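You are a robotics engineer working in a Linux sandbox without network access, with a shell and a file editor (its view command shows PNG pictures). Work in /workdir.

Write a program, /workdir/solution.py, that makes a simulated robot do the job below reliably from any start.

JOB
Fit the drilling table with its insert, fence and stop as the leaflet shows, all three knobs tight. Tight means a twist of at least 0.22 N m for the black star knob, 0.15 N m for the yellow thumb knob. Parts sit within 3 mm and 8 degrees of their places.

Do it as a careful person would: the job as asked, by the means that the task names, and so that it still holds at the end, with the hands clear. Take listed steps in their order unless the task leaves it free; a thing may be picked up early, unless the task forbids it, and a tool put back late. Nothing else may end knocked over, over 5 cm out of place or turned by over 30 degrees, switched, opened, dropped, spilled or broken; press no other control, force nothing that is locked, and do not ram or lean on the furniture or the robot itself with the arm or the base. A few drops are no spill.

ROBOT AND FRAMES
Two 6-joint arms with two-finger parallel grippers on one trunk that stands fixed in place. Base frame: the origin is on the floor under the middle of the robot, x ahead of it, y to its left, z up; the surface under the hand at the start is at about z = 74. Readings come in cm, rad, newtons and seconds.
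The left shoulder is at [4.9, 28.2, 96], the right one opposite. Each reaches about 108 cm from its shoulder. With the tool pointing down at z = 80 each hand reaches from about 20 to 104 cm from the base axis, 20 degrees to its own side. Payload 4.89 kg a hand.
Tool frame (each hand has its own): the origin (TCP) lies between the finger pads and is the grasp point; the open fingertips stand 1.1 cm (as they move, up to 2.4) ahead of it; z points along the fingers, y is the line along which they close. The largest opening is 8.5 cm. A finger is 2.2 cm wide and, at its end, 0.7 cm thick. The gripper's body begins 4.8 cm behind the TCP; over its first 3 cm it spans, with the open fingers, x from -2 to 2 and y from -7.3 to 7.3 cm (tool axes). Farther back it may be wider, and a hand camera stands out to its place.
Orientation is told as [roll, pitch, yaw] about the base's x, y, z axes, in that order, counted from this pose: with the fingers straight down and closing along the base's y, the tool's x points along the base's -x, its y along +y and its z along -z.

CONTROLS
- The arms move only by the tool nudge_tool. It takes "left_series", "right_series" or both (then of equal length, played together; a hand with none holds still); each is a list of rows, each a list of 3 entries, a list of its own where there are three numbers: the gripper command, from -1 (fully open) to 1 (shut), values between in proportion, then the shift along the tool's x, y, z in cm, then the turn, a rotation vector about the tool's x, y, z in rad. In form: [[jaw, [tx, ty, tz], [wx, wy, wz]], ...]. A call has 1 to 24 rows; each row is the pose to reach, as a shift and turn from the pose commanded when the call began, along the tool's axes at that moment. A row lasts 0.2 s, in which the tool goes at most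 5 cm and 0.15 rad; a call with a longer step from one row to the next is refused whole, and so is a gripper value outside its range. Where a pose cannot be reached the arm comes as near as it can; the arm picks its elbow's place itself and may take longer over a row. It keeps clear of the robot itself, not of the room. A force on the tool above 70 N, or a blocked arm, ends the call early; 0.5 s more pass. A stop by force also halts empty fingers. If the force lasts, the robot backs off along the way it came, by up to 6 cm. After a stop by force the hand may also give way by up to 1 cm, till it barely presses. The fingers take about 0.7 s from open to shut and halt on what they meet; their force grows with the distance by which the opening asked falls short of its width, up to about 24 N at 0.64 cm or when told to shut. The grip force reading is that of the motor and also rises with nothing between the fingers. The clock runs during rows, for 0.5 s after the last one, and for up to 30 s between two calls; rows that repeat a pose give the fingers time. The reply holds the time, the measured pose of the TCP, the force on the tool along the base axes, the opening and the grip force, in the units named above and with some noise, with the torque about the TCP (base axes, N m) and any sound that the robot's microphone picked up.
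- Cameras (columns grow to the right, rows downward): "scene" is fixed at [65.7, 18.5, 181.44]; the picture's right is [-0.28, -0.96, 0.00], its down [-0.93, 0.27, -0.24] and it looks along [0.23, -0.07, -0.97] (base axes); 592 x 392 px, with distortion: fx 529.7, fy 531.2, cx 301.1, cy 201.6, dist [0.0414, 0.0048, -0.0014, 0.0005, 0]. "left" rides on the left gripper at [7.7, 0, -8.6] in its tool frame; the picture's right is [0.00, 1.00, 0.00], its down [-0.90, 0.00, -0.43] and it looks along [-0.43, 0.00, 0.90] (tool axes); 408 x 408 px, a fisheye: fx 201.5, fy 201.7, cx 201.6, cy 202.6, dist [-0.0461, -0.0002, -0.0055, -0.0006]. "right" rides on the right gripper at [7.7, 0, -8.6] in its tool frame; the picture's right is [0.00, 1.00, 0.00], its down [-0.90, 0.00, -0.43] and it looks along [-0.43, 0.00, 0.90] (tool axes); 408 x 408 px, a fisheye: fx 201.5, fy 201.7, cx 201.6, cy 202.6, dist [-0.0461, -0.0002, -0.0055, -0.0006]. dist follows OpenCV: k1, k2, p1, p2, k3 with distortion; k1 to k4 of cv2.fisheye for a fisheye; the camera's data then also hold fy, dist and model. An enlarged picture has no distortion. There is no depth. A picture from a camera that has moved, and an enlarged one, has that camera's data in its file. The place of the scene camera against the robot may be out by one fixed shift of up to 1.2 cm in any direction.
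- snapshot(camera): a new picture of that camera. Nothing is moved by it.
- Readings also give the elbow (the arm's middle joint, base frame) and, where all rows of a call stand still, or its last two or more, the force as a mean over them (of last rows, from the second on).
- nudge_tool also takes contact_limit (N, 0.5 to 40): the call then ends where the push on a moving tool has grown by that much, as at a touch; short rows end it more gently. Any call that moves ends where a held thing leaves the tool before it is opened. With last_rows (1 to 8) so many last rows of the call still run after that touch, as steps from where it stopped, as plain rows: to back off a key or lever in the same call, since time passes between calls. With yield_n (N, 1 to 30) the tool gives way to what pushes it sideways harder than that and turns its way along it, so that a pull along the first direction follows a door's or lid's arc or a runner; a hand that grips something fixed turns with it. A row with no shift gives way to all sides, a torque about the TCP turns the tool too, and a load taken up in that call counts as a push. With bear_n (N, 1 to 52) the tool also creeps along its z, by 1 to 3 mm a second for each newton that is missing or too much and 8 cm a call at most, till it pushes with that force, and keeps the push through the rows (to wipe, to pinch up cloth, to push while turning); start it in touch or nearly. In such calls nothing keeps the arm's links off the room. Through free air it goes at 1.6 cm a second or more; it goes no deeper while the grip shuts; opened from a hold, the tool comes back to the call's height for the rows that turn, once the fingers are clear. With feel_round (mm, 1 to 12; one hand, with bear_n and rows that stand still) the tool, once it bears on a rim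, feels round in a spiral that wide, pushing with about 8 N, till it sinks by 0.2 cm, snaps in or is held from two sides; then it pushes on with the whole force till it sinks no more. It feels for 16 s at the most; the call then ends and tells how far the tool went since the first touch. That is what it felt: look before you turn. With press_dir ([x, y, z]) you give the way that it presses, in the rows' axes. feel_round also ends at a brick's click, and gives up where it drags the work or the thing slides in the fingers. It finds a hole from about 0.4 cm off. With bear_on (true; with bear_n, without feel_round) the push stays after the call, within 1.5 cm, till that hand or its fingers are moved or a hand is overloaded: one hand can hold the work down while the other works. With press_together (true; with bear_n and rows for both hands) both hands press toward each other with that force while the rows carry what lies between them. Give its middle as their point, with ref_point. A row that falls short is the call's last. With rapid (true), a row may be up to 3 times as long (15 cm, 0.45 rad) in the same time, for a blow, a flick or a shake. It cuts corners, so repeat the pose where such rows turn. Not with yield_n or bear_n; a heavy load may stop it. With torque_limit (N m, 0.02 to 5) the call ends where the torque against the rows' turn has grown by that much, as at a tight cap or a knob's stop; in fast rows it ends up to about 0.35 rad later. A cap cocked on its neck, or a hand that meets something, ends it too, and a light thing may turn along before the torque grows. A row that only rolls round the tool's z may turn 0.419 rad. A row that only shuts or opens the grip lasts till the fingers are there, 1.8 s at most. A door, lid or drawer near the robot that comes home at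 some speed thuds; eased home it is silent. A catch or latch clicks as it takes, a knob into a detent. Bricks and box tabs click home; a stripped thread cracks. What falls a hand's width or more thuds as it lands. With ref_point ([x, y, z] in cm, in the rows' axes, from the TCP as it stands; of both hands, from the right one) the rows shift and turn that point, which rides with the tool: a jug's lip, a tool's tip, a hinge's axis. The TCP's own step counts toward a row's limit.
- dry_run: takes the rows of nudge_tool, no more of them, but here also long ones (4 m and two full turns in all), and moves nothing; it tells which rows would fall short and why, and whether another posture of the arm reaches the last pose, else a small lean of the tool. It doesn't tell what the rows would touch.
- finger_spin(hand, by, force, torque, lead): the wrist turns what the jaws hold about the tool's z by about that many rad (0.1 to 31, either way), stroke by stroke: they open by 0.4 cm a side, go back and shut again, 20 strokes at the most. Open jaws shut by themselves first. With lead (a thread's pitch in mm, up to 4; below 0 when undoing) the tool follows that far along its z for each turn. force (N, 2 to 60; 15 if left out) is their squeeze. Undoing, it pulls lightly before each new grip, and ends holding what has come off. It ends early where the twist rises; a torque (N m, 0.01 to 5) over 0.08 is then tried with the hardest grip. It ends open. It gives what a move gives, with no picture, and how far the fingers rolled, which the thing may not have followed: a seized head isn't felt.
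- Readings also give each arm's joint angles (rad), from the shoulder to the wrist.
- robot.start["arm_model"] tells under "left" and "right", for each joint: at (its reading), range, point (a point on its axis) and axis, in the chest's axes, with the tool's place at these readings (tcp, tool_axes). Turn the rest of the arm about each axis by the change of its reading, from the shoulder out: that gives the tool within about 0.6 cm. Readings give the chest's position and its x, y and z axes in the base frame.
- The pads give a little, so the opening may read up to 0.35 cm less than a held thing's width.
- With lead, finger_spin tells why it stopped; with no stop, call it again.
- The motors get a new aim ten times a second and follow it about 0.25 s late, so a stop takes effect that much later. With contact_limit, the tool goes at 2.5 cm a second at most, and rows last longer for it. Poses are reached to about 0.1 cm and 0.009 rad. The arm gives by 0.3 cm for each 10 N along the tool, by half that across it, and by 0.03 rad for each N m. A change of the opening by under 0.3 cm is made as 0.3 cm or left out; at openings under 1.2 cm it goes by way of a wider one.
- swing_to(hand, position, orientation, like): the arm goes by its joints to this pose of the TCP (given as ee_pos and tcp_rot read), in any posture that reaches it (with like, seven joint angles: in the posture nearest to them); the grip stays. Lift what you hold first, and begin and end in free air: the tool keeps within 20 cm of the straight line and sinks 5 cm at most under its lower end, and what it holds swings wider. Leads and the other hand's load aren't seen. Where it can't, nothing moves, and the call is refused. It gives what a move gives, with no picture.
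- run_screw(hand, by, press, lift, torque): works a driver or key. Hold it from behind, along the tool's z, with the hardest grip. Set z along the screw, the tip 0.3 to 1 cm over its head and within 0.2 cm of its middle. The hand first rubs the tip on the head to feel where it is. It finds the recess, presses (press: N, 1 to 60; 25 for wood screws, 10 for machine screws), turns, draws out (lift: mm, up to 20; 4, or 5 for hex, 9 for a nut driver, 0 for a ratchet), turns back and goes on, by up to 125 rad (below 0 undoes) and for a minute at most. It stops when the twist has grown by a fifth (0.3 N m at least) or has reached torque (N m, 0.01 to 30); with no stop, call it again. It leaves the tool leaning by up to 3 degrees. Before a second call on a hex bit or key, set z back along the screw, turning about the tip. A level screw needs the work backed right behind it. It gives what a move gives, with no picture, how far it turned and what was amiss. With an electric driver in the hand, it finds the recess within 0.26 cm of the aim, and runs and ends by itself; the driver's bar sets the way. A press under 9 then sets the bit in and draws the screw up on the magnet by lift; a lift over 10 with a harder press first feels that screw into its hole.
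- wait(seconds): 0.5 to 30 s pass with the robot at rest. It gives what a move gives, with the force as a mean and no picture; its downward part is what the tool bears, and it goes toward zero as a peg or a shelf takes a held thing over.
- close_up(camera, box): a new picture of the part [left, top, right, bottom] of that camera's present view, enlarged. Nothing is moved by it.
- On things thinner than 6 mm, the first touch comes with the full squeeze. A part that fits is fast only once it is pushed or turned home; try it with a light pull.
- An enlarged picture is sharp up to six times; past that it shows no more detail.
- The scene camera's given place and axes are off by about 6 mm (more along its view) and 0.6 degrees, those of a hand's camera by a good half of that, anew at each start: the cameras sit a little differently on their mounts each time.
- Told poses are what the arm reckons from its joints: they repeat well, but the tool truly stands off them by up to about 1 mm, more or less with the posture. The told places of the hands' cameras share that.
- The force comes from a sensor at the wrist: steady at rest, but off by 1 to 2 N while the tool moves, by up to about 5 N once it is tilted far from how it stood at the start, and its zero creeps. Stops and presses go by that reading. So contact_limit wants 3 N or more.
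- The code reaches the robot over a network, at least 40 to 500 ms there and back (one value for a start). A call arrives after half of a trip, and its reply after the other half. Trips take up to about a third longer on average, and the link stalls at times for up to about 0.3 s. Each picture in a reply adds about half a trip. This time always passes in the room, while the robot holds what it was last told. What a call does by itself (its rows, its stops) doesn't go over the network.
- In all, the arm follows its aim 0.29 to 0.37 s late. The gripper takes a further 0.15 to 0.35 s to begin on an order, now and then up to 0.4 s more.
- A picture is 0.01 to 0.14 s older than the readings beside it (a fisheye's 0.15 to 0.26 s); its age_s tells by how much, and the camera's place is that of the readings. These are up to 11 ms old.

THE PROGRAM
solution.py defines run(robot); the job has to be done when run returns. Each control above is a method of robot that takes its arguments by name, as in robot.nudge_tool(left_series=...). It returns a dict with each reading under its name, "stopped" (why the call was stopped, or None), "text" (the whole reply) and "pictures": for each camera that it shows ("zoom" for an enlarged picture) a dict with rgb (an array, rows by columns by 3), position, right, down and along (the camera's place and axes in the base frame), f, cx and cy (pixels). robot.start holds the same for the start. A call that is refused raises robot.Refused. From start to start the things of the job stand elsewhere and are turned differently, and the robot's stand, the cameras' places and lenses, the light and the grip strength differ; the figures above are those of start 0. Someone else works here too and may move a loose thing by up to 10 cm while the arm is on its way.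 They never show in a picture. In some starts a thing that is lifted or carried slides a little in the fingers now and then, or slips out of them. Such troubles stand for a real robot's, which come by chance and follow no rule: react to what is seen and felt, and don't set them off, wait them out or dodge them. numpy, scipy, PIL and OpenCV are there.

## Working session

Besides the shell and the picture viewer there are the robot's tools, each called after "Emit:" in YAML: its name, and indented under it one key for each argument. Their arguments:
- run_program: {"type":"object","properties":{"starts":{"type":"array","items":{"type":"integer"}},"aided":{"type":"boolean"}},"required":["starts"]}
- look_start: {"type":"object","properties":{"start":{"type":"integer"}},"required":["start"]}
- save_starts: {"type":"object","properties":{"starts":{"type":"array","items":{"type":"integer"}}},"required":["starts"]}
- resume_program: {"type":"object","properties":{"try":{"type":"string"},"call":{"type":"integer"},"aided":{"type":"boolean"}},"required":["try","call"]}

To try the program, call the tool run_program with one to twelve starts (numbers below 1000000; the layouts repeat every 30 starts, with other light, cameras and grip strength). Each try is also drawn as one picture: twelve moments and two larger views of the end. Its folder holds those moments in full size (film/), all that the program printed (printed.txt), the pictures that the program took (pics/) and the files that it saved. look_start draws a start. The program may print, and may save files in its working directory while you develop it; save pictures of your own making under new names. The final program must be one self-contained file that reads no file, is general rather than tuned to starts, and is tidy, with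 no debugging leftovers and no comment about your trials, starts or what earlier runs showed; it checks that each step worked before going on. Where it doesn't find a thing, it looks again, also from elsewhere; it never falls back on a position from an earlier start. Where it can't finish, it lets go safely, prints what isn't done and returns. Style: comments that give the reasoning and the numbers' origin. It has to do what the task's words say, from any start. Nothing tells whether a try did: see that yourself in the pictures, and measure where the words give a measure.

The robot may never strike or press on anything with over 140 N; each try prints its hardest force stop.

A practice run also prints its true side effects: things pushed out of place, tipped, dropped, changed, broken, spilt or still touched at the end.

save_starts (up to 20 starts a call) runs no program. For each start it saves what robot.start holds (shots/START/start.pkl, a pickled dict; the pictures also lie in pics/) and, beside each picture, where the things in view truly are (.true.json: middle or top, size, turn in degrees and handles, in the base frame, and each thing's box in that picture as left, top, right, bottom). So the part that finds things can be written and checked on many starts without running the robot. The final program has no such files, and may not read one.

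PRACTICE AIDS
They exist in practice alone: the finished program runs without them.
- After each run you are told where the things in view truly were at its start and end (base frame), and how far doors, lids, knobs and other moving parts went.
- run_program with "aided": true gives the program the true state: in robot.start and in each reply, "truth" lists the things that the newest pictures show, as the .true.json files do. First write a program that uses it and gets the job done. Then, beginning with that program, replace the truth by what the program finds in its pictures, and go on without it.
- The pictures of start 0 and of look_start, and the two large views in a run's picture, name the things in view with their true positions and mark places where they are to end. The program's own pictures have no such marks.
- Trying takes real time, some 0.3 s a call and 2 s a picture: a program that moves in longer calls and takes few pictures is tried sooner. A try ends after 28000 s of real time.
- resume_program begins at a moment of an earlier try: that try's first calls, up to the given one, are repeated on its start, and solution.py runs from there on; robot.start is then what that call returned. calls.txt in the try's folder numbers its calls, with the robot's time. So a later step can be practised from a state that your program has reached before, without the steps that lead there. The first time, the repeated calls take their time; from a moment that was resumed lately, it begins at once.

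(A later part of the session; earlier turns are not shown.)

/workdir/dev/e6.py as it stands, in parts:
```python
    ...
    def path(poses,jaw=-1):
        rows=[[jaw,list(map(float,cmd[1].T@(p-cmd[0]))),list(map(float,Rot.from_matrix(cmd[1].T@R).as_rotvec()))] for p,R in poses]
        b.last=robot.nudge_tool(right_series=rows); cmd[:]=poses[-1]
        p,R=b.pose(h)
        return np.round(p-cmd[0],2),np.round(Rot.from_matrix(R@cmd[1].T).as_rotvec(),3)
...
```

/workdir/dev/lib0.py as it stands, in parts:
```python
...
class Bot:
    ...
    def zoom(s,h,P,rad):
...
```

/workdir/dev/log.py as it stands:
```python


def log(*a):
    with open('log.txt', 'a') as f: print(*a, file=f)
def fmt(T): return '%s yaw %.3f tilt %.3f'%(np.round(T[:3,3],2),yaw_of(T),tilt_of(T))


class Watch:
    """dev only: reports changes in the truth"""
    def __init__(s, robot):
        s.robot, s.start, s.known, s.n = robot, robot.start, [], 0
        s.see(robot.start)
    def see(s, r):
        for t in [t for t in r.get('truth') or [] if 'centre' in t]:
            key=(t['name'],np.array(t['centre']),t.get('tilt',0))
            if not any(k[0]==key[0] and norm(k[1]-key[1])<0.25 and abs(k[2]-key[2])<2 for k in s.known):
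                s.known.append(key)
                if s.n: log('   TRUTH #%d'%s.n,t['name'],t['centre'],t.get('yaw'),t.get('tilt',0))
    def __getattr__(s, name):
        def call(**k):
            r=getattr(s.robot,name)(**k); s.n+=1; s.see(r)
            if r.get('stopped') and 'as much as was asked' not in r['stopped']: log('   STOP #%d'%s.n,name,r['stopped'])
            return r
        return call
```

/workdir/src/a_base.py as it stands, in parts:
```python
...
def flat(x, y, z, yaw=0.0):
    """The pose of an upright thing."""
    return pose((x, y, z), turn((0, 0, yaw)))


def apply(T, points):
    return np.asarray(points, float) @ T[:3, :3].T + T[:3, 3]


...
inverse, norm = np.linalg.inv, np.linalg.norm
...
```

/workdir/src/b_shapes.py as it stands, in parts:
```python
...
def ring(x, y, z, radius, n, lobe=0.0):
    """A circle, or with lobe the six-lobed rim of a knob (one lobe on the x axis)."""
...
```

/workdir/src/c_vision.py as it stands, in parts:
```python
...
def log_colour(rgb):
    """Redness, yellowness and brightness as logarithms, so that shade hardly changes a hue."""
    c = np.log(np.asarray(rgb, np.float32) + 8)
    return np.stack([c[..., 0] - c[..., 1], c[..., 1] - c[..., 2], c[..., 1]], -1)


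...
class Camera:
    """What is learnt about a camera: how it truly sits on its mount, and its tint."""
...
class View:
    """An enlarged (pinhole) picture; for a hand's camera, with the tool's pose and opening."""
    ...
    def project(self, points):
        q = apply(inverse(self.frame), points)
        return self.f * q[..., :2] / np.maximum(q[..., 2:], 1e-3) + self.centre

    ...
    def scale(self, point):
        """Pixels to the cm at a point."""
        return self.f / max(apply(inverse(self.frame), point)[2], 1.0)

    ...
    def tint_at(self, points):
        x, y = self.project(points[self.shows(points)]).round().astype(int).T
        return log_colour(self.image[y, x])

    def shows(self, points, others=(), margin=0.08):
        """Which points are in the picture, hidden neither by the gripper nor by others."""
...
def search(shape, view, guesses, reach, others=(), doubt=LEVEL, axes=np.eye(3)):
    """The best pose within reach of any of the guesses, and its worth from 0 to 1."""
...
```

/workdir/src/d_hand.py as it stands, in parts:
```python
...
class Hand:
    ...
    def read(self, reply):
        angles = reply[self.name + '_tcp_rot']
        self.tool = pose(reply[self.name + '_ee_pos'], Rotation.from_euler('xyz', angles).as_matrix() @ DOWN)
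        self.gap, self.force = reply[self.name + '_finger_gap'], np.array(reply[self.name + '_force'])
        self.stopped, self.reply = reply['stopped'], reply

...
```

```bash
cd /workdir && sed -n 330,700p src/f_job.py
```

```text
        self.check_hold(hand)

    def check_hold(self, hand):
        """Look how the load sits in the fingers now: it can slide and swing between the pads."""
        part, axes = hand.load, hand.tool[:3, :3]
        shape, before = part.shape, hand.held
        view, others = hand.look(part.middle, shape.radius + 1.2), self.others(part)
        # One picture tells depth poorly, so the part is taken not to have slid unless it shows.
        T, matched = refine(shape, part.pose, [view], (0.3, 0.1, 0.003, 0.003, 0.003, 0.03), 0.25, others, axes)
        pivot = pose((0, 0, fingertip_reach(hand.gap) - 1))
        guesses = [hand.tool @ pivot @ pose((0, 0, slide), turn((0, swing, 0))) @ inverse(pivot) @ before
                   for slide in (0, 0.4, 0.8, 1.2) for swing in np.linspace(-0.4, 0.4, 17 if shape is FENCE else 7)]
        loose = (0.5, 0.2, 0.5, 0.1, 0.2, 0.1)
        slid, better = max((refine(shape, P, [view], loose, 0.15, others, axes)
                            for P in (T, search(shape, view, guesses, 1.2, others, loose, axes)[0])), key=lambda fit: fit[1])
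        change = inverse(T) @ slid
        log('  hold fits %.2f %.2f' % (matched, better), np.round(axes.T @ (slid - T)[:3, 3], 2), np.round(rotvec(slid[:3, :3] @ T[:3, :3].T) @ axes, 3))
        if better > matched + 0.1 or (better > matched - 0.02 and (norm(change[:3, 3]) > 0.2 or tilt_of(change) * shape.radius > 0.15)):
            T, matched = slid, better
        hand.held, part.pose = inverse(hand.tool) @ T, T
        log('  hold', shape.name, np.round((hand.held - before)[:3, 3], 2), np.round(rotvec(hand.held[:3, :3] @ before[:3, :3].T), 3), 'matched %.2f' % matched)
        if matched < 0.45:
            hand.held = before
            hand.play([hand.aim] * 2)            # tells whether it is still there at all
            raise Retry('the %s is not seen well in the fingers' % shape.name)

    def set_down(self, hand, rest=np.eye(3)):
        """Put the load on a free bit of the bench, turned by rest from upright, and let go."""
        part, places = hand.load, []
        height = BENCH_Z - (part.shape.extremes @ rest[2]).min()
        for x in (62, 70):
            for y in hand.side * np.arange(18, 50, 6):
                for yaw in np.arange(-3, 3.1, 0.5):
                    P = flat(x, y, height, yaw) @ pose(rotation=rest)
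                    T = P @ inverse(hand.held)
                    if abs(tool_yaw(T)) < 1.7 and y > -40 and self.skyline(P[:3, 3], P[:3, 3], part.shape.radius + 6, part) <= BOARD_Z:
                        facing = abs(yaw) if part.shape in (INSERT, FENCE, STOP) else 0
                        places.append((0.03 * norm((T - hand.tool)[:2, 3]) + abs(tool_yaw(T)) / 2 + facing, T))
        for _, T in sorted(places, key=lambda place: place[0]):
            if self.clearance(shifted(T, 1.5 * UP), hand.gap + 1.5, part) > 0.9 and hand.reaches(T):
                break
        else:
            raise Failed('there is no room to put the %s down' % part.shape.name)
        resting = T @ hand.held
        self.travel(hand, shifted(T, 1.5 * UP))
        self.check_hold(hand)
        hand.go(shifted(resting @ inverse(hand.held), 0.8 * UP))
        hand.feel_to(shifted(resting @ inverse(hand.held), -0.8 * UP))
        log('  set down', fmt(part.pose), 'left %.2f' % (part.pose[2, 3] - height))
        hand.release(1.5)
        part.pose, part.lost = resting, abs(rest[2, 2] - 1) > 0.01
        hand.go(hand.aim @ pose((0, 0, -3)), step=1.0)
        hand.rise(5)

    def let_go(self):
        """After a mishap: put down what is held, and get the hands up and away from things."""
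        self.measured.clear()
        for hand in self.hands:
            try:
                if hand.load:
                    self.set_down(hand)
            except (Retry, Failed) as reason:
                print('And then', reason)
            if hand.load:
                hand.load.lost = True
                hand.feel_to(shifted(hand.aim, (BENCH_Z - hand.aim[2, 3]) * UP))
            if hand.load or hand.aim[2, 3] < 90:
                hand.release(0.8)
                hand.rise(max(90 - hand.aim[2, 3], 3))


class Job(Handling):
    """The steps of the leaflet."""

    def draw_near(self, table):
        """Two fingers spread in the pocket pull on its front wall, either side of the notch. The
        table leaves along its own axis, so that it brushes neither board beside it."""
        hand = self.locate(table, self.left)
        if table.pose[0, 3] > WORK_X + 3:
            self.measured.clear()
            hand.grip(2.0)
            G = table.pose @ tool_pose((POCKET_X - 1.2, 0, fingertip_reach(2.0) - 1.1))
            self.travel(hand, shifted(G, 1.6 * UP))
            hand.feel_to(G)
            if hand.tool[2, 3] > G[2, 3] + 0.7:
                raise Retry('the fingers missed the pocket')
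            pull = (WORK_X - table.pose[0, 3]) * table.pose[:3, 0]
            hand.go(shifted(hand.aim, pull - 0.4 * table.pose[:3, 0]), shifted(hand.aim, pull), step=1.0)
            hand.rise(4)
            self.update(table, shifted(table.pose, pull))
            self.locate(table, hand)
        if table.pose[0, 3] > WORK_X + 3:
            raise Retry('the table did not come along')

    def push_back(self, table):
        """The open fingers push on the table's front edge, which keeps it from turning."""
        hand = self.locate(table, self.left)
        if (inverse(table.pose) @ self.table_home)[0, 3] > 0.25:
            self.measured.clear()
            hand.grip(OPEN)
            fingers = tool_pose((-TABLE_HALF_DEPTH - 1.1, 0, fingertip_reach(OPEN) - 1.6))
            self.travel(hand, table.pose @ pose((-1, 0, 0)) @ fingers)
            hand.go(table.pose @ fingers, self.table_home @ pose((0.12, 0, 0)) @ fingers, step=0.5, contact_limit=25)
            self.update(table, flat(*(hand.tool @ inverse(fingers))[:2, 3], TABLE_Z, tool_yaw(hand.tool)))
            hand.go(shifted(hand.aim, (-1, 0, 0)), shifted(hand.aim, (-1, 0, 12)))
            self.locate(table, hand)
        log('HOME', fmt(inverse(self.table_home) @ table.pose))
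        if (inverse(table.pose) @ self.table_home)[0, 3] > 1:
            raise Retry('the table is not back in its place')

    def seat(self, hand, base, offset):
        """Bring the load to offset on base, straight down from just above where the two meet."""
        part = hand.load
        shape, fit, came = part.shape, FITS[part.shape], yaw_of(part.pose)

        def over(height, standoff=0.0):
            goal = base.pose @ pose(np.add(offset, (-standoff, 0, height)))
            if shape in (WASHER, STAR, THUMB):
                askew = wrap(fit.yaw - tool_yaw(goal @ inverse(hand.held)))
            else:
                askew = shape.period * round(wrap(came - yaw_of(goal)) / shape.period)
            return goal @ flat(0, 0, 0, askew) @ inverse(hand.held)

        self.travel(hand, over(fit.entry + 1.5, fit.standoff))
        for attempt in range(3):
            T, matched = refine(base.shape, base.pose, [hand.look(base.middle, 20)], LEVEL, 0.6, self.others(base))
            log('  base matched %.2f' % matched, np.round((T - base.pose)[:3, 3], 2), '%.3f' % (yaw_of(T) - yaw_of(base.pose)))
            if matched < 0.5:
                raise Retry('the %s has moved' % base.shape.name)
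            if attempt or norm((T - base.pose)[:3, 3]) > 0.2:
                self.update(base, T)
            self.check_hold(hand)
            hand.settle_at(over(fit.entry + 0.4))
            # An edge may catch on the chamfer: first press lightly, then feel round for the hole.
            for help_it in ({}, {'force': 8}, {'force': 8, 'feel_round': 3}):
                if help_it:
                    hand.press_down(**help_it)
                if not help_it or fit.slack / 2 < hand.tool[2, 3] - over(0)[2, 3] < fit.entry - 0.5:
                    hand.feel_to(shifted(hand.aim, (over(-0.2) - hand.aim)[2, 3] * UP))
                left = hand.tool[2, 3] - over(0)[2, 3]
                log('  lowered', shape.name, len(help_it), 'left %.2f' % left, np.round((hand.tool - over(0))[:2, 3], 3))
                if left < fit.slack:
                    hand.release(0.4 if shape is INSERT else 0.8)
                    part.pose = over(0) @ hand.held
                    hand.rise(fit.entry + 2.5)
                    return
            hand.rise(over(fit.entry + 1.5)[2, 3] - hand.aim[2, 3], still=3)
        raise Retry('the %s does not go on' % shape.name)

    def insert_is_home(self, insert, table):
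        """An insert in its pocket has no edges of its own to see, so it is pressed home and its height
        is felt, at two opposite corners. 5 N make the arm give by 0.15 cm, which its readings show."""
        hand = self.locate(table, self.left)
        self.measured.clear()
        hand.grip(SHUT)
        for x, y in ((1.2, 1.5), (-1.2, -1.5)):
            G = table.pose @ tool_pose((POCKET_X + x, y, fingertip_reach(0)))
            self.travel(hand, shifted(G, 2 * UP))
            if hand.feel_to(shifted(G, -0.7 * UP)):
                hand.press_down(6)
            proud = hand.tool[2, 3] - G[2, 3]
            log('  insert proud %.2f' % proud)
            hand.rise(2)
            if abs(proud) > 0.2:
                return False
        insert.pose = table.pose @ flat(POCKET_X, 0, -INSERT_HEIGHT)
        return True

    def in_place(self, part, base, offset, above=0.0):
        """By the job's own measure of 3 mm and 8 degrees; up to above higher will do."""
        T = inverse(base.pose) @ part.pose
        off = T[:3, 3] - offset
        askew = abs(yaw_of(T)) if part.shape in (FENCE, STOP) else 0
        log('PLACE', part.shape.name, np.round(off, 2), 'tilt %.3f askew %.3f' % (tilt_of(T), askew))
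        return norm(off[:2]) < 0.3 and -0.3 < off[2] < 0.3 + above and max(tilt_of(T), askew) < np.radians(8)

    def put(self, part, base, offset):
        """One round towards having the part at offset on base; returns whether it is there. A knob
        is there when it stands on its thread."""
        travel = THREADS[part.shape].travel if part.shape in THREADS else 0.0
        if part.shape is INSERT and norm((part.middle - apply(base.pose, offset))[:2]) < 2:
            if self.insert_is_home(part, base):
                return True
            part.lost = True
        if part.lost:
            self.seek(part)
        if norm((part.middle - apply(base.pose, offset))[:2]) > 4:
            self.worker = self.hand_for(part.middle)
        hand = self.locate(base, self.worker)
        self.locate(part, hand)
        if self.in_place(part, base, offset, travel):
            return True
        way = self.fitting_grip(hand, part)
        if way:
            self.pick(hand, part, *way)
            self.seat(hand, base, np.add(offset, travel * UP))
        else:
            grip, lean, rest = self.rescue_grip(hand, part)
            self.pick(hand, part, grip, lean)
            self.set_down(hand, rest)
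        return False

    def tighten(self, knob, base, offset):
        """Run a knob that stands on its thread down and tight; then check its twist and its height."""
        shape, thread, hand = knob.shape, THREADS[knob.shape], self.worker
        self.measured.clear()
        # The pads lie on the head's flats, and end at its underside, clear of the fence's wall.
        yaw = wrap(yaw_of(knob.pose), shape.period)
        width = FITTING_GRIPS[shape][0].width
        G = tool_pose((*apply(base.pose, offset)[:2], knob.pose[2, 3] + shape.neck + fingertip_reach(width)), yaw)
        hand.grip(width + 1.2)
        self.travel(hand, shifted(G, 2 * UP))
        hand.settle_at(shifted(G, 1.8 * UP), 0.04)
        if hand.feel_to(G):
            raise Retry('the fingers met something above the %s' % shape.name)
        for _ in range(5):                       # a call does about 2.7 turns of the 6 that it takes
            hand.spin(thread.torque, thread.pitch)
            if hand.stopped:
                break
        twist = hand.try_twist(0.8 * thread.torque) if hand.stopped else 0.0
        hand.grip(width + 1.5)
        hand.rise(4)
        knob.pose = shifted(knob.pose, (apply(base.pose, offset)[2] - knob.pose[2, 3]) * UP)
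        self.locate(base, hand)
        self.locate(knob, hand)
        if twist < 1.15 * thread.tight or not self.in_place(knob, base, offset):
            raise Retry('the %s is not down and tight (%.2f N m)' % (shape.name, twist))

    def fit(self, part, base, offset):
        for _ in range(12):
            try:
                if self.put(part, base, offset):
                    if part.shape in THREADS:
                        self.tighten(part, base, offset)
                    part.base, part.lost = base, False
                    part.pose = flat(*part.pose[:2, 3], apply(base.pose, offset)[2], yaw_of(part.pose))
                    return
            except Retry as reason:
                print('Trying again:', reason)
                self.let_go()
        raise Failed('the %s could not be fitted' % part.shape.name)

    def attempt(self, step, *arguments):
        for _ in range(3):
            try:
                return step(*arguments)
            except Retry as reason:
                print('Trying again:', reason)
                self.let_go()
        raise Failed('that did not help')

    def run(self):
        table, fence, stop, insert, thumb, *rest = self.survey(
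            [(TABLE, TABLE_Z), (FENCE, BOARD_Z), (STOP, BOARD_Z), (INSERT, BOARD_Z), (THUMB, BOARD_Z)]
            + [(STAR, BOARD_Z)] * 2 + [(WASHER, BOARD_Z + RISER_HEIGHT)] * 2)
        self.attempt(self.calibrate, self.left, table)
        self.table_home, self.worker = table.pose, self.left
        self.attempt(self.draw_near, table)
        self.attempt(self.calibrate, self.right, table)
        self.fit(insert, table, (POCKET_X, 0, -INSERT_HEIGHT))
        self.fit(fence, table, (STUD_X - HOLE_X, 0, 0))
        for washer, y in zip(rest[2:], (STUD_Y, -STUD_Y)):
            self.fit(washer, table, (STUD_X, y, FOOT_HEIGHT))
        for star, y in zip(rest[:2], (STUD_Y, -STUD_Y)):
            self.fit(star, table, (STUD_X, y, FOOT_HEIGHT + WASHER_HEIGHT))
        self.fit(stop, fence, (0, PIN_Y, FENCE_HEIGHT - TAB_UNDERSIDE))
        self.fit(thumb, fence, (0, PIN_Y, FENCE_HEIGHT - TAB_UNDERSIDE + STOP_HEIGHT))
        self.attempt(self.push_back, table)
        for hand in self.hands:
            self.park(hand)


def run(robot):
    robot = Watch(robot)
    try:
        Job(robot).run()
    except Failed as reason:
        print('Not done:', reason)
```

```bash
cd /workdir && ls runs | tail -12; cat dev/load.py dev/t5.py dev/dist.py; for s in 8 12; do echo "=== $s"; cat runs/023_start$s/printed.txt | tail -8; grep -v '^    \(left\|right\)' runs/023_start$s/log.txt | tail -40; done
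```

```text
022_start16
022_start17
022_start18
022_start19
022_start8
022_start9
023_start10
023_start12
023_start14
023_start15
023_start4
023_start8
import pickle, time, sys, glob
src=''.join(open(f).read() for f in sorted(glob.glob('/workdir/src/*.py')))+open('/workdir/dev/log.py').read()
exec(compile(src,'src','exec'))
R0=np.diag([-1.,1,-1])
NAMES={'drilling table':TABLE,'drilling insert':INSERT,'drilling fence':FENCE,'fence stop':STOP,'fence washer':WASHER,'black star knob':STAR,'yellow thumb knob':THUMB,'knob board':BOARD,'fence board':BOARD}
def truth_pose(t):
    s=NAMES[t['name']]; yaw=np.radians(t['yaw']+90); x,y,_=t['centre']; z0,z1=t['foot_top_z']
    off={'fence':-2.26,'stop':1.135}.get(s.name,0)
    z=z0+2.5 if s is TABLE else z0
    if s in (STAR,THUMB): yaw+=np.pi/2
    return s,flat(x+off*np.cos(yaw),y+off*np.sin(yaw),z,yaw)
def draw(view,items,scale=1):
    im=cv2.resize(np.clip(view.image,0,255).astype(np.uint8),None,fx=scale,fy=scale,interpolation=cv2.INTER_CUBIC)
    for s,T in items:
        _,px,_=view.edges_of(s,T)
        for u in px: cv2.circle(im,tuple(np.round((u+.5)*scale-.5).astype(int)),0 if scale<2 else 1,(0,255,0),-1)
    return im
def save(name,ims,cols):
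    h=max(i.shape[0] for i in ims);w=max(i.shape[1] for i in ims)
    W=np.zeros((h*((len(ims)+cols-1)//cols),w*cols,3),np.uint8)
    for k,i in enumerate(ims): W[k//cols*h:k//cols*h+i.shape[0],k%cols*w:k%cols*w+i.shape[1]]=i
    cv2.imwrite(name,W[...,::-1])
exec(open('/workdir/dev/load.py').read())
import json
fs=sorted(glob.glob('runs/022_start8/pics/*zoom.png'))
for f in fs[10:24]:
    p=json.load(open(f[:-3]+'json')); p['rgb']=cv2.imread(f)[...,::-1]
    v=View(p,Camera('x'))
    out=[]
    for X in (85.7,65):
        tab=np.array([(X+x,8.9+y,76.5) for x in (-8,-6,-2,4) for y in (-11,-8,-5,5,8,11)])
        out.append(np.round(np.median(v.tint_at(tab),0),2) if v.shows(tab).sum()>5 else None)
    ben=np.array([(x,y,74) for x in range(52,76,3) for y in (-12,-9,26,29)])
    print(f[-12:],out,np.round(np.median(v.tint_at(ben),0),2) if v.shows(ben).sum()>3 else None)
import sys,re,glob
for d in sys.argv[1:]:
    print('==',d)
    L=open(d+'/log.txt').read().split('\n')
    for i,l in enumerate(L):
        if l.startswith('  hold ') and 'fits' not in l:
            v=[float(x) for x in re.findall(r'-?\d+\.\d*',l)]
            if max(map(abs,v[:3]))>0.18 or max(map(abs,v[3:6]))>0.05: print(l[:150])
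        elif 'STOP' in l and 'it sank' not in l:
            print(L[i-1][:100] if 'TRUTH' in L[i-1] else '',l[:110])
        elif 'pregrasp' in l and float(l.split()[-1])<0.7: print(L[i-2][:100],l)
        elif 'felt' in l: print(L[i-3][:60],'| felt',l[-10:])
        elif l.startswith('  measure') and float(l.split()[-1])<0.7: print(l)
=== 8
Not done: the star knob was not found again
  update table [65.01  8.56 76.5 ] yaw 0.013 tilt 0.000 by [ 0.026  0.013 -0.   ]
  update fence [68.17  8.56 76.5 ] yaw 0.013 tilt 0.000 by [ 0.026  0.013 -0.   ]
  update insert [61.01  8.51 75.1 ] yaw 0.013 tilt 0.000 by [ 0.026  0.014 -0.   ]
  update washer [71.45 18.75 78.  ] yaw 0.003 tilt 0.000 by [ 0.027  0.013 -0.   ]
  measure washer [71.6  -1.31 78.03] yaw -0.002 tilt 0.000 worth 1.00
  measure washer [71.67 -1.3  78.02] yaw -0.002 tilt 0.000 worth 1.00
  aslant [71.67 -1.3  78.  ] yaw -0.002 tilt 0.001 matched 0.87
  measure washer [71.67 -1.3  78.01] yaw -0.002 tilt 0.000 matched 0.88
  update washer [71.67 -1.3  78.01] yaw -0.002 tilt 0.000 by [0.053 0.065 0.005]
PLACE washer [0.03 0.05 0.01] tilt 0.000 askew 0.000
  measure star knob [ 96.05 -20.75  74.89] yaw 0.401 tilt 0.000 worth 0.35
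  seek star knob []
  seek star knob [(0.19, [88.0, -36.0])]
  seek star knob [(0.64, [98.0, -22.0]), (0.12, [86.0, 46.0]), (0.23, [84.0, 49.0]), (0.41, [98.0, -21.0]), (0.19, [99.0, -23.0]), (0.16, [96.0, -22.0]), (0.67, [98.0, -23.0]), (0.31, [75.0, 15.0]), (0.27, [99.0, -20.0]), (0.68, [98.0, -22.0]), (0.12, [99.0, -20.0]), (0.65, [98.0, -22.0])]
  make out star knob [76.57 18.14 81.56] yaw -0.024 tilt 2.006 [74.71 18.12 80.7 ] from [73.  19.  82.2] worth 0.33
  make out star knob [82.79 51.98 86.04] yaw 1.202 tilt 2.318 [84.27 52.2  84.64] from [84.4 50.2 81.6] worth 0.11
  seek star knob [(0.27, [75.0, 23.0]), (0.25, [75.0, 19.0]), (0.24, [67.0, 24.0]), (0.21, [71.0, 24.0])]
  make out star knob [70.61 18.59 73.96] yaw 1.095 tilt 1.581 [70.61 20.64 73.94] from [76.7 23.6 74. ] worth 0.73
  make out star knob [71.12 18.92 75.06] yaw -2.096 tilt 1.413 [71.03 20.94 75.38] from [72.  21.8 74. ] worth 0.57
  make out star knob [81.35 23.66 78.2 ] yaw 1.611 tilt 1.863 [83.1  22.77 77.61] from [87.6 23.2 74. ] worth 0.04
  seek star knob [(0.42, [94.0, 26.0]), (0.36, [91.0, 26.0]), (0.34, [75.0, -1.0]), (0.32, [75.0, 15.0])]
  seek star knob [(0.49, [64.0, 23.0]), (0.4, [48.0, 8.0]), (0.39, [48.0, 13.0]), (0.37, [49.0, 6.0])]
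  make out star knob [93.82 24.27 71.95] yaw -0.524 tilt 0.000 [93.82 24.27 74.  ] from [93.8 24.3 74. ] worth 0.00
  make out star knob [54.29  9.72 71.7 ] yaw 0.373 tilt 1.007 [56.02  9.77 72.8 ] from [53.9  9.4 74.9] worth 0.31
  make out star knob [57.2   8.09 73.46] yaw 0.384 tilt 1.849 [55.23  8.05 72.9 ] from [53.9  7.2 74.8] worth 0.46
  seek star knob [(0.39, [47.0, 31.0]), (0.31, [49.0, 35.0]), (0.28, [47.0, 35.0]), (0.25, [48.0, 31.0])]
  make out star knob [46.34 34.17 87.65] yaw -1.901 tilt 1.901 [44.4  34.18 86.99] from [42.  33.6 80.8] worth 0.25
  make out star knob [42.3  41.36 79.45] yaw -1.978 tilt 1.302 [44.27 41.12 79.99] from [43.6 36.4 80.4] worth 0.24
  seek star knob [(0.26, [75.0, -1.0]), (0.22, [75.0, 1.0]), (0.18, [75.0, 3.0]), (0.12, [75.0, -3.0])]
  seek star knob [(0.51, [81.0, -53.0]), (0.43, [79.0, -53.0]), (0.28, [75.0, -54.0]), (0.28, [79.0, -56.0])]
  make out star knob [ 75.38 -56.88  70.  ] yaw -1.975 tilt 1.756 [ 75.35 -54.87  69.62] from [ 76.6 -54.6  77.2] worth 0.36
  make out star knob [ 74.13 -57.13  68.17] yaw -1.742 tilt 1.746 [ 74.14 -55.11  67.82] from [ 73.5 -54.4  80.6] worth 0.36
  make out star knob [ 71.26 -56.83  67.7 ] yaw -2.188 tilt 1.547 [ 71.21 -54.78  67.75] from [ 71.7 -54.8  79.8] worth 0.38
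  seek star knob [(0.47, [48.0, -55.0]), (0.46, [87.0, -53.0]), (0.43, [56.0, -53.0]), (0.41, [63.0, -53.0])]
  make out star knob [ 82.09 -56.77  67.56] yaw -2.086 tilt 1.324 [ 82.09 -54.78  68.06] from [ 80.9 -54.3  78. ] worth 0.34
  make out star knob [ 59.84 -56.28  73.27] yaw -2.872 tilt 1.399 [ 59.81 -54.26  73.62] from [ 59.2 -54.4  74. ] worth 0.35
  make out star knob [ 42.31 -55.79  86.59] yaw -1.829 tilt 2.396 [ 43.26 -54.78  85.08] from [ 45.6 -58.   82.5] worth 0.28
  seek star knob [(0.32, [46.0, -35.0]), (0.29, [45.0, -8.0]), (0.19, [49.0, -6.0]), (0.13, [48.0, -30.0])]
  make out star knob [ 48.43 -40.93  64.03] yaw -1.698 tilt 1.183 [ 50.33 -40.92  64.8 ] from [ 46.9 -39.5  74. ] worth 0.50
  make out star knob [40.28 -3.6  72.08] yaw 0.873 tilt 1.219 [42.21 -3.59 72.79] from [37.7 -7.2 84. ] worth 0.51
=== 12
Trying again: the star knob slipped out of the fingers
Not done: there is no way to grip the star knob
  update insert [61.2   7.23 75.1 ] yaw -0.009 tilt 0.000 by [-0.001  0.023  0.   ]
  update washer [71.78 17.15 78.  ] yaw 0.001 tilt 0.000 by [-0.001  0.023  0.   ]
  measure washer [71.65 -2.9  78.02] yaw 0.000 tilt 0.000 worth 1.00
  measure washer [71.66 -2.93 78.02] yaw 0.000 tilt 0.000 worth 1.00
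  aslant [71.62 -2.92 78.1 ] yaw -0.000 tilt 0.014 matched 1.00
  measure washer [71.63 -2.92 78.08] yaw 0.000 tilt 0.000 matched 0.99
  update washer [71.63 -2.92 78.08] yaw 0.000 tilt 0.000 by [ 0.015 -0.029  0.085]
PLACE washer [ 0.02 -0.05  0.08] tilt 0.000 askew 0.000
  measure star knob [ 96.53 -20.41  74.87] yaw -0.527 tilt 0.000 worth 0.84
  measure star knob [ 96.53 -20.45  74.85] yaw -0.520 tilt 0.000 worth 0.91
  aslant [ 96.45 -20.43  74.91] yaw -0.524 tilt 0.013 matched 0.90
  measure star knob [ 96.5  -20.43  74.9 ] yaw -0.522 tilt 0.000 matched 0.87
  update star knob [ 96.5  -20.43  74.9 ] yaw -0.522 tilt 0.000 by [ 0.279 -0.816  0.001]
PLACE star knob [ 25.04 -37.34  -3.4 ] tilt 0.000 askew 0.000
pick star knob yaw 1.05 0.1
  pregrasp matched 0.88
  update star knob [ 96.5  -20.43  74.9 ] yaw -0.523 tilt 0.000 by [-0.004  0.002 -0.   ]
  down to 0.01
   TRUTH #270 black star knob [96.5, -20.4, 78.4] -90.0 0
  hold fits 0.91 0.91 [-0.02  0.    0.04] [-0.001  0.003  0.003]
  hold star knob [0.   0.06 0.  ] [-0.001  0.     0.007] matched 0.91
   TRUTH #272 black star knob [92.6, -21.0, 76.8] -78.0 90
   STOP #272 nudge_tool stopped in row 5 (right hand): the held thing left the tool; the commanded pose is now the measured one
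  seek star knob [(0.58, [92.0, -21.0]), (0.41, [75.0, 0.0]), (0.4, [75.0, -5.0]), (0.4, [93.0, -29.0])]
  make out star knob [ 94.6  -20.57  76.88] yaw 2.821 tilt 1.563 [ 92.59 -20.99  76.89] from [ 91.7 -21.1  78. ] worth 0.88
  update star knob [ 94.6  -20.57  76.88] yaw -0.321 tilt 1.563 by [ 1.282 -4.993 -7.545]
  measure table [65.23  7.18 76.5 ] yaw -0.009 tilt 0.000 worth 0.88
  measure table [65.21  7.17 76.5 ] yaw -0.010 tilt 0.000 worth 0.99
  measure table [65.22  7.17 76.5 ] yaw -0.009 tilt 0.000 matched 0.94
  update table [65.22  7.17 76.5 ] yaw -0.009 tilt 0.000 by [ 0.011 -0.019  0.   ]
  update fence [68.33  7.1  76.5 ] yaw -0.006 tilt 0.000 by [ 0.011 -0.02   0.   ]
  update insert [61.22  7.21 75.1 ] yaw -0.009 tilt 0.000 by [ 0.011 -0.017  0.   ]
  update washer [71.8  17.13 78.  ] yaw 0.000 tilt 0.000 by [ 0.014 -0.021  0.   ]
  update washer [71.64 -2.94 78.  ] yaw -0.000 tilt 0.000 by [ 0.007 -0.021  0.   ]
  measure star knob [ 94.63 -20.55  76.75] yaw -0.322 tilt 1.563 worth 0.90
  measure star knob [ 94.62 -20.56  76.81] yaw -0.321 tilt 1.563 worth 0.90
  aslant [ 94.62 -20.56  76.8 ] yaw -0.307 tilt 1.565 matched 0.88
  measure star knob [ 94.62 -20.56  76.8 ] yaw -0.307 tilt 1.565 matched 0.88
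  update star knob [ 94.62 -20.56  76.8 ] yaw -0.307 tilt 1.565 by [ 0.021  0.004 -0.071]
PLACE star knob [ 23.16 -37.46  -1.5 ] tilt 1.565 askew 0.000
```

```bash
cd /workdir && ls runs/023_start8/pics | wc -l; ls runs/023_start8/pics | sed -n 1,200p | grep png | tr '\n' ' '; grep -n grey runs/023_start*/log.txt; cat dev/mont.py; cat runs/023_start8/pics/$(ls runs/023_start8/pics | grep zoom.json | head -1)
```

```text
304
000_left.png 000_right.png 000_scene.png 001_zoom.png 003_zoom.png 005_zoom.png 006_zoom.png 008_zoom.png 009_zoom.png 010_zoom.png 011_zoom.png 012_zoom.png 013_zoom.png 014_zoom.png 015_zoom.png 016_zoom.png 021_zoom.png 025_zoom.png 028_zoom.png 033_zoom.png 036_zoom.png 049_zoom.png 053_zoom.png 060_zoom.png 063_zoom.png 067_zoom.png 070_zoom.png 074_zoom.png 079_zoom.png 082_zoom.png 086_zoom.png 089_zoom.png 096_zoom.png 102_zoom.png 106_zoom.png 107_zoom.png 122_zoom.png 126_zoom.png 140_zoom.png 143_zoom.png 147_zoom.png 150_zoom.png 156_zoom.png 163_zoom.png 166_zoom.png 167_zoom.png 179_zoom.png 182_zoom.png 185_zoom.png 189_zoom.png 193_zoom.png 196_zoom.png 203_zoom.png 208_zoom.png 216_zoom.png 221_zoom.png 225_zoom.png 226_zoom.png 239_zoom.png 242_zoom.png 245_zoom.png 248_zoom.png 254_zoom.png 257_zoom.png 262_zoom.png 268_zoom.png 271_zoom.png 272_zoom.png 286_zoom.png 289_zoom.png 293_zoom.png 296_zoom.png 301_zoom.png 306_zoom.png 310_zoom.png 312_zoom.png 313_zoom.png 314_zoom.png 315_zoom.png 316_zoom.png 317_zoom.png 318_zoom.png 319_zoom.png 320_zoom.png 321_zoom.png 326_zoom.png 330_zoom.png 333_zoom.png 337_zoom.png 340_zoom.png 343_zoom.png 346_zoom.png 350_zoom.png 353_zoom.png 356_zoom.png 360_zoom.png 363_zoom.png 367_zoom.png 371_zoom.png 374_zoom.png runs/023_start10/log.txt:1:grey left [-0.02341604  0.11912489  4.908179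  ]
runs/023_start10/log.txt:3:grey right [-0.06895566  0.10747862  4.921544  ]
runs/023_start10/log.txt:5:grey scene [-0.01633239  0.12468314  4.9932833 ]
runs/023_start12/log.txt:1:grey left [-0.05135417  0.01212096  5.2625036 ]
runs/023_start12/log.txt:3:grey right [-0.04312515  0.01067209  5.260848  ]
runs/023_start12/log.txt:5:grey scene [-0.02973032  0.02397394  5.3066626 ]
runs/023_start14/log.txt:1:grey left [-0.00642228  0.04220152  5.1827    ]
runs/023_start14/log.txt:3:grey right [-0.01896381  0.07223225  5.0451183 ]
runs/023_start14/log.txt:5:grey scene [-0.05541754  0.00793791  5.1658845 ]
runs/023_start15/log.txt:1:grey left [-0.03909969  0.01329541  5.175597  ]
runs/023_start15/log.txt:3:grey right [-0.07740021 -0.02550936  4.940838  ]
runs/023_start15/log.txt:5:grey scene [-0.07015562 -0.01474285  5.0918837 ]
runs/023_start4/log.txt:1:grey left [-0.0692625   0.03047943  5.139867  ]
runs/023_start4/log.txt:3:grey right [-0.06941462  0.0317421   4.5106916 ]
runs/023_start4/log.txt:5:grey scene [-0.05857372  0.01074409  5.1356864 ]
runs/023_start8/log.txt:1:grey left [-0.04637098 -0.01679087  5.226575  ]
runs/023_start8/log.txt:3:grey right [0.09264565 0.09722376 4.9334607 ]
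runs/023_start8/log.txt:5:grey scene [-0.07153893 -0.02166033  5.1277266 ]
import sys,glob
from PIL import Image, ImageDraw
out,cols,scale=sys.argv[1],int(sys.argv[2]),float(sys.argv[3])
fs=sys.argv[4:]
ims=[Image.open(f).convert('RGB') for f in fs]
ims=[im.resize((int(im.width*scale),int(im.height*scale)),Image.LANCZOS) for im in ims]
w=max(i.width for i in ims);h=max(i.height for i in ims)
W=Image.new('RGB',(w*cols,h*((len(ims)+cols-1)//cols)))
for i,(im,f) in enumerate(zip(ims,fs)):
    ImageDraw.Draw(im).text((3,3),f.split('/')[-1],fill=(255,0,255))
    W.paste(im,((i%cols)*w,(i//cols)*h))
W.save(out)
{"position": [54.53, 30.73, 112.8], "right": [0.0014, 1.0, -0.0011], "down": [0.9023, -0.0008, 0.431], "along": [0.431, -0.0016, -0.9023], "f": 528.5, "cx": 205.9, "cy": 304.7, "age_s": 0.18}
```

```bash
cd /workdir && python3 dev/mont.py /tmp/m.png 4 0.6 runs/023_start8/pics/{000_right,003_zoom,301_zoom,306_zoom}.png runs/023_start4/pics/{000_right,000_left}.png $(ls runs/023_start4/pics/*zoom.png | sed -n 1,2p) runs/023_start8/pics/000_scene.png runs/023_start4/pics/000_scene.png
```

```text
(no output)
```

View /tmp/m.png

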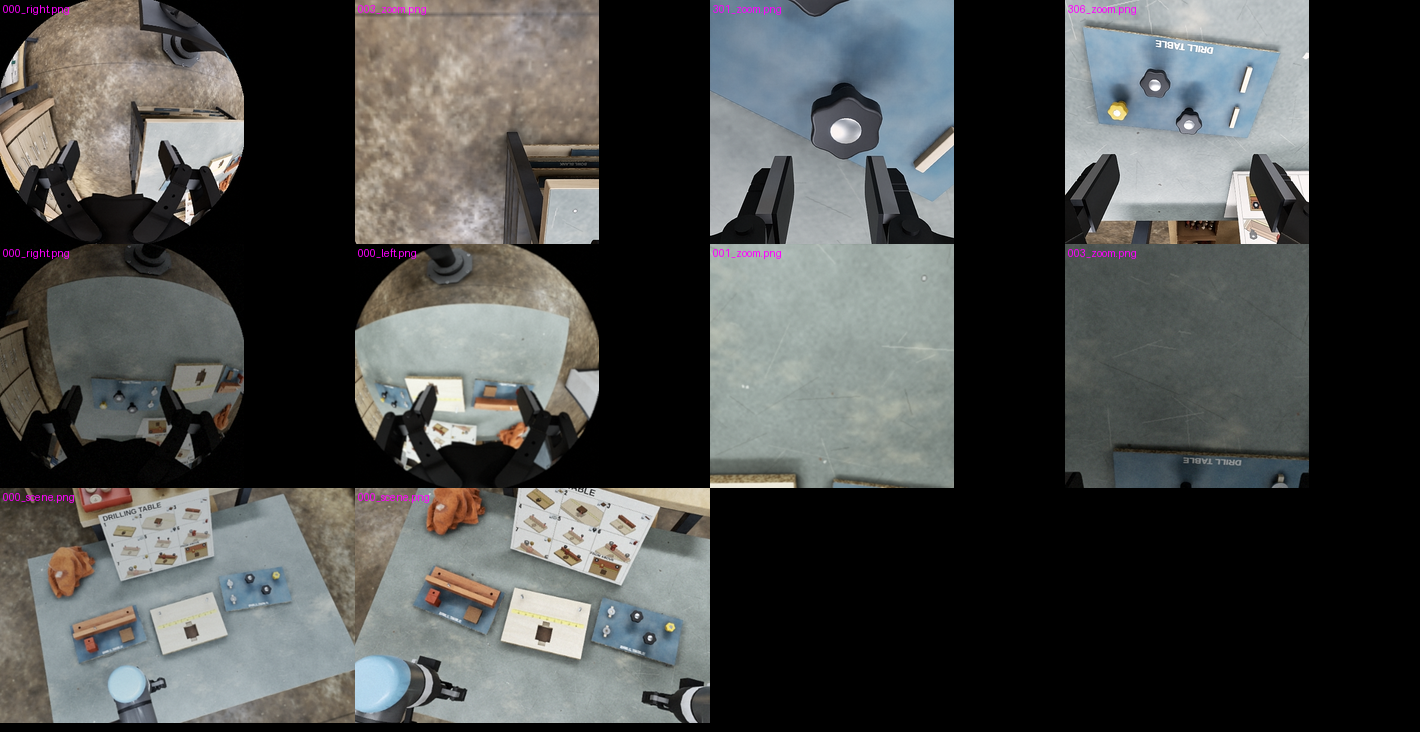

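```bash
cd /workdir && head -30 runs/023_start8/calls.txt | cut -c1-200; cat > dev/t6.py <<'E'
exec(open('/workdir/dev/load.py').read())
import json,re
def views_of(d):
    cams={}
    for l in open(d+'/calls.txt'):
        m=re.match(r'\s*(\d+)',l)
        if m and 'close_up' in l:
            cams[int(m.group(1))]=re.search(r'left|right|scene',l).group(0)
    out=[]
    for f in sorted(glob.glob(d+'/pics/*zoom.png')):
        p=json.load(open(f[:-3]+'json')); p['rgb']=cv2.imread(f)[...,::-1]
        n=int(f.split('/')[-1].split('_')[0])
        out.append((n,cams.get(n),View(p,Camera('x'))))
    return out
if __name__=='__main__':
  for d in sys.argv[1:]:
    print(d)
    for n,c,v in views_of(d)[::3]:
        ben=np.array([(x,y,74) for x in range(52,80,2) for y in list(range(-40,-12,2))+list(range(28,50,2))])
        L=log_colour(v.image)[...,2]
        print(n,c,np.round(np.median(v.tint_at(ben),0),2) if v.shows(ben).sum()>3 else None,np.round(np.percentile(L,[10,50,75,90]),2))
E
python3 dev/t6.py runs/023_start4 | head -70
```

```text
1 0.1 s close_up
2 2.4 s nudge_tool
3 2.6 s close_up
4 4.7 s nudge_tool
5 4.9 s close_up
6 5.1 s close_up
7 5.4 s close_up
8 5.7 s close_up
9 5.9 s close_up
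10 6.2 s close_up
11 6.5 s close_up
12 6.7 s close_up
13 7.0 s close_up
14 7.3 s close_up
15 7.5 s close_up
16 16.9 s nudge_tool
17 17.0 s dry_run
18 21.0 s nudge_tool
19 21.2 s close_up
20 21.5 s dry_run
21 24.8 s nudge_tool
22 24.9 s close_up
23 25.2 s dry_run
24 28.2 s nudge_tool
25 28.4 s close_up
26 28.7 s dry_run
27 28.8 s dry_run
28 31.6 s nudge_tool
29 31.8 s close_up
30 32.1 s dry_run
runs/023_start4Traceback (most recent call last):
  File "/workdir/dev/t6.py", line 18, in <module>
    for n,c,v in views_of(d)[::3]:
                 ~~~~~~~~^^^
  File "/workdir/dev/t6.py", line 8, in views_of
    cams[int(m.group(1))]=re.search(r'left|right|scene',l).group(0)
                          ^^^^^^^^^^^^^^^^^^^^^^^^^^^^^^^^^^^^^^
AttributeError: 'NoneType' object has no attribute 'group'
```

```bash
cd /workdir && cat > dev/t6.py <<'E'
exec(open('/workdir/dev/load.py').read())
import json,re
def views_of(d):
    out=[]
    for f in sorted(glob.glob(d+'/pics/*zoom.png')):
        p=json.load(open(f[:-3]+'json')); p['rgb']=cv2.imread(f)[...,::-1]
        n=int(f.split('/')[-1].split('_')[0])
        out.append((n,'scene' if p['position'][2]>150 else 'L' if p['position'][1]>3 else 'R',View(p,Camera('x'))))
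    return out
if len(sys.argv)>1 and 't6' in sys.argv[0]:
  for d in sys.argv[1:]:
    print(d)
    for n,c,v in views_of(d)[::3]:
        ben=np.array([(x,y,74) for x in range(52,80,2) for y in list(range(-40,-12,2))+list(range(28,50,2))])
        L=log_colour(v.image)[...,2]
        print(n,c,np.round(v.told[:3,3]),np.round(np.median(v.tint_at(ben),0),2) if v.shows(ben).sum()>3 else None,np.round(np.percentile(L,[10,50,75,90]),2))
E
python3 dev/t6.py runs/023_start4 | head -70
```

```text
runs/023_start4
1 L [ 53.  26. 117.] [-0.07  0.03  5.11] [5.02 5.15 5.2  5.23]
7 scene [ 63.   4. 180.] [-0.06  0.01  5.13] [4.67 5.08 5.17 5.38]
10 scene [ 63.   4. 180.] [-0.06  0.01  5.16] [4.95 5.14 5.17 5.2 ]
13 scene [ 63.   4. 180.] [-0.06  0.01  5.12] [4.92 5.14 5.19 5.42]
16 scene [ 63.   4. 180.] [-0.06  0.01  5.07] [4.87 5.06 5.1  5.16]
28 L [75.  6. 99.] None [3.63 5.14 5.27 5.47]
53 R [ 55.   2. 101.] [-0.07  0.03  5.14] [3.13 5.09 5.22 5.45]
66 L [51. 18. 95.] [-0.06  0.04  4.33] [2.55 4.43 4.64 4.79]
77 R [63. -4. 99.] [-0.05  0.02  4.71] [2.54 4.53 4.78 4.92]
89 L [77. 27. 92.] [-0.07  0.03  5.09] [3.72 4.77 5.   5.08]
107 L [77. 33. 88.] None [3.47 4.5  4.76 4.98]
120 R [ 55.   2. 101.] [-0.06  0.03  5.14] [3.13 5.1  5.23 5.46]
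141 L [ 55.  12. 101.] [-0.07  0.04  5.12] [3.39 5.1  5.29 5.5 ]
154 L [90. 31. 93.] [-0.06  0.03  5.22] [3.35 5.   5.15 5.22]
165 R [68. -1. 94.] [0.1  0.11 3.25] [2.83 4.74 5.09 5.27]
185 R [ 61.   2. 101.] [-0.06  0.03  5.15] [3.25 5.11 5.22 5.5 ]
196 L [ 54.  12. 101.] [-0.07  0.04  4.42] [2.68 4.5  4.69 4.87]
209 R [ 82. -13.  88.] None [2.95 3.93 4.07 4.97]
220 L [64. 17. 91.] None [2.69 4.18 4.41 4.75]
236 L [64. 13. 96.] None [3.96 4.36 4.54 4.62]
250 R [87. -8. 88.] None [3.83 4.14 4.21 4.31]
285 R [62. -3. 90.] [-0.07  0.04  4.43] [2.47 4.43 4.67 4.94]
300 L [ 55.  12. 101.] [-0.07  0.04  4.36] [2.52 4.39 4.61 4.8 ]
311 R [ 82. -31.  93.] None [3.05 4.32 4.42 4.51]
325 R [ 84. -30.  89.] None [2.43 4.14 4.34 4.43]
336 L [63. 17. 94.] [-0.06  0.03  4.61] [2.51 4.36 4.61 4.68]
351 L [ 54.  12. 101.] [-0.06  0.03  4.41] [2.56 4.45 4.67 4.86]
379 R [ 55.   2. 101.] [-0.06  0.03  4.64] [2.39 4.43 4.67 4.78]
388 L [64. 21. 97.] None [3.74 4.4  4.52 4.7 ]
405 R [ 89. -25.  90.] None [3.12 4.22 4.33 4.41]
421 R [57. -8. 99.] [-0.07  0.04  4.33] [3.96 4.38 4.5  4.83]
432 R [55. -8. 99.] [-0.06  0.03  4.25] [3.9  4.29 4.46 4.83]
443 R [60. -8. 99.] [-0.07  0.03  4.29] [3.96 4.32 4.46 4.69]
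453 R [ 67. -15. 105.] [-0.06  0.03  4.45] [3.35 4.47 4.59 4.74]
463 R [ 79. -18.  95.] [-0.06  0.03  4.57] [4.18 4.39 4.5  4.61]
473 R [85. -6. 96.] None [4.24 4.44 4.54 4.6 ]
483 R [45. -7. 93.] [-0.07  0.04  4.19] [3.95 4.19 4.38 4.51]
487 scene [ 63.   4. 180.] [-0.06  0.02  5.15] [4.7  5.08 5.13 5.16]
490 scene [ 63.   4. 180.] [-0.05  0.02  5.17] [4.86 5.06 5.13 5.17]
493 scene [ 63.   4. 180.] None [4.84 5.05 5.1  5.15]
500 R [ 67. -16.  99.] [-0.07  0.03  4.34] [3.71 4.32 4.42 4.5 ]
517 R [ 92. -27.  90.] None [4.12 4.39 4.47 4.77]
530 L [40. 52. 96.] None [3.94 4.8  5.07 5.24]
545 L [88. 13. 90.] None [4.34 4.94 5.17 5.34]
560 L [73. 44. 96.] [-0.07  0.03  5.13] [4.   4.99 5.12 5.16]
569 L [85. 53. 96.] None [4.33 4.98 5.07 5.11]
579 L [ 75.  12. 107.] [-0.06  0.04  5.2 ] [3.34 5.03 5.16 5.22]
592 L [80.  6. 92.] None [4.13 4.36 4.45 4.49]
602 L [71. 30. 99.] [-0.07  0.03  5.16] [4.31 5.11 5.19 5.23]
612 L [62. 14. 96.] [-0.06  0.04  5.05] [4.17 5.1  5.23 5.45]
621 R [47. -0. 96.] None [4.35 4.86 5.19 5.44]
630 R [46.  3. 96.] None [4.27 4.77 5.07 5.35]
640 L [45. 16. 96.] None [4.35 4.94 5.16 5.39]
649 L [45. 19. 96.] None [4.41 5.   5.2  5.43]
658 L [36. 34. 96.] [-0.06  0.03  5.07] [3.91 4.59 4.9  5.16]
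668 R [ 75. -18. 107.] [-0.07  0.03  4.55] [2.7  4.5  4.59 4.66]
678 R [ 68.  -1. 101.] [-0.07  0.04  4.38] [4.01 4.35 4.42 4.49]
688 R [ 71. -11.  92.] [-0.06  0.02  4.41] [3.66 4.36 4.45 4.54]
701 R [70. -8. 88.] None [2.53 4.22 4.37 4.48]
713 R [ 55.   2. 101.] [-0.06  0.03  4.64] [2.38 4.4  4.65 4.76]
722 R [65.  1. 98.] None [3.56 4.24 4.32 4.48]
750 R [65. -6. 97.] None [3.35 4.32 4.48 4.71]
761 L [ 61.  12. 101.] [-0.07  0.03  5.09] [3.46 5.07 5.26 5.48]
773 L [78. 48. 92.] None [3.82 4.73 4.93 5.04]
782 L [58. 10. 95.] None [3.33 4.54 5.18 5.29]
796 L [60.  7. 96.] None [4.03 4.94 5.24 5.43]
807 L [ 61.  12. 101.] [-0.08  0.04  4.47] [2.87 4.51 4.71 4.95]
820 R [ 89. -36.  89.] None [3.67 4.29 4.39 4.59]
828 L [60. 11. 96.] None [2.5  3.97 4.37 4.5 ]
```

```bash
cd /workdir && cat > dev/t7.py <<'E'
exec(open('/workdir/dev/t6.py').read())
import os
for d in sorted(glob.glob('runs/023_*')+glob.glob('runs/022_*')):
    f=d+'/log.txt' if os.path.exists(d+'/log.txt') else d+'/printed.txt'
    txt=open(f).read()
    stars=[[float(x) for x in m.split()] for m in re.findall(r'measure star knob \[([^\]]*)\] yaw \S+ tilt 0.000 matched 0.[89]',txt)]
    stars=[s for k,s in enumerate(stars) if all(norm(np.subtract(s,t))>1 for t in stars[:k])]
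    rows=[]
    for n,c,v in views_of(d):
        if c=='scene': continue
        L=log_colour(v.image)
        for s in stars:
            T=flat(*s)
            rim=apply(T,ring(0,0,4.1,1.4,24)[0])
            if v.shows(rim).all() and v.scale(rim[0])>25:
                px=v.project(rim)
                if norm(px.mean(0)-v.size/2)<40:
                    t=np.median(v.tint_at(rim),0); 
                    rows.append('%d:%.2f(%.2f,%.2f)'%(n,t[2]-np.percentile(L[...,2],60),t[0],t[1]))
    print(d,' '.join(rows[:14]))
E
python3 dev/t7.py
```

```text
runs/022_start10 278:-1.23(-0.05,0.06) 317:-0.02(-0.18,-0.01)
runs/022_start11 273:-0.51(-0.01,-0.01) 276:-0.40(-0.01,-0.01) 287:-0.96(-0.04,-0.01) 314:-0.37(-0.01,-0.01) 332:-0.88(-0.07,-0.03)
runs/022_start12 295:-1.23(-0.03,-0.06) 309:-0.75(-0.02,-0.07) 322:-0.87(-0.02,-0.04) 343:-0.62(-0.03,-0.07) 357:-0.71(-0.03,-0.07)
runs/022_start13 316:-0.67(0.00,0.04) 330:-0.76(0.01,0.04) 354:-0.60(0.01,0.04) 371:-0.83(-0.03,0.05)
runs/022_start14 314:-0.63(0.02,0.01) 317:-0.46(0.02,0.01) 327:-0.06(-0.13,-0.05) 335:-0.61(0.03,0.01) 338:-0.42(0.03,0.01) 350:-0.74(-0.01,0.01) 372:-0.67(0.02,0.01) 390:-0.41(-0.00,0.01)
runs/022_start15 
runs/022_start16 281:-1.14(-0.02,-0.02) 320:-1.48(-0.03,-0.02)
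runs/022_start17 280:-0.54(0.01,-0.03) 291:-0.79(-0.02,-0.04) 332:-1.32(-0.01,-0.04)
runs/022_start18 275:-0.58(-0.00,0.00) 291:-0.52(-0.02,-0.01) 312:-0.33(0.00,0.01) 330:-1.58(-0.04,-0.00)
runs/022_start19 285:-0.67(-0.01,0.01) 298:-0.35(-0.01,0.01) 345:-0.70(-0.01,0.02) 359:-0.34(-0.01,0.02)
runs/022_start8 289:-0.67(-0.02,-0.09) 308:-0.96(-0.03,-0.10) 328:-0.70(-0.02,-0.10) 331:-0.47(-0.02,-0.09) 343:-0.80(-0.02,-0.09)
runs/022_start9 278:-0.47(-0.03,-0.04) 290:-0.61(-0.04,-0.04) 329:-1.28(-0.04,-0.04)
runs/023_start10 307:-0.56(-0.01,0.10) 326:-0.92(-0.01,0.06) 409:-0.41(-0.01,0.10) 422:-0.85(-0.01,0.06) 456:-0.77(-0.02,0.06)
runs/023_start12 309:-1.22(-0.04,-0.07)
runs/023_start14 311:-0.67(0.02,0.00) 314:-0.46(0.02,0.01) 327:-0.47(-0.00,0.01) 331:-0.67(0.02,0.04) 345:-0.86(0.02,0.02) 348:-0.56(0.02,0.01) 385:-0.66(0.03,0.01) 402:-0.58(0.01,0.00) 406:-0.56(0.02,0.07) 420:-0.79(0.02,0.01) 423:-0.59(0.02,0.01)
runs/023_start15 330:-0.52(-0.03,-0.10) 342:-0.92(-0.04,-0.09) 346:-0.78(-0.03,-0.06) 362:-0.95(-0.04,-0.10) 365:-0.69(-0.03,-0.10) 394:-0.70(-0.05,-0.09) 419:-1.24(-0.04,-0.09) 423:-0.74(-0.03,-0.06) 439:-0.86(-0.04,-0.10) 442:-0.63(-0.03,-0.10) 470:-0.26(-0.05,-0.05)
runs/023_start4 325:-1.01(-0.04,-0.02) 329:-0.70(-0.03,-0.01) 337:-0.71(-0.02,-0.02) 354:-0.96(-0.02,-0.04) 385:-0.93(-0.03,-0.04) 411:-1.30(-0.03,-0.02) 596:-0.92(-0.03,-0.03) 705:-0.63(-0.03,-0.01) 719:-0.89(-0.03,-0.04) 750:-0.76(-0.05,-0.01)
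runs/023_start8 
```

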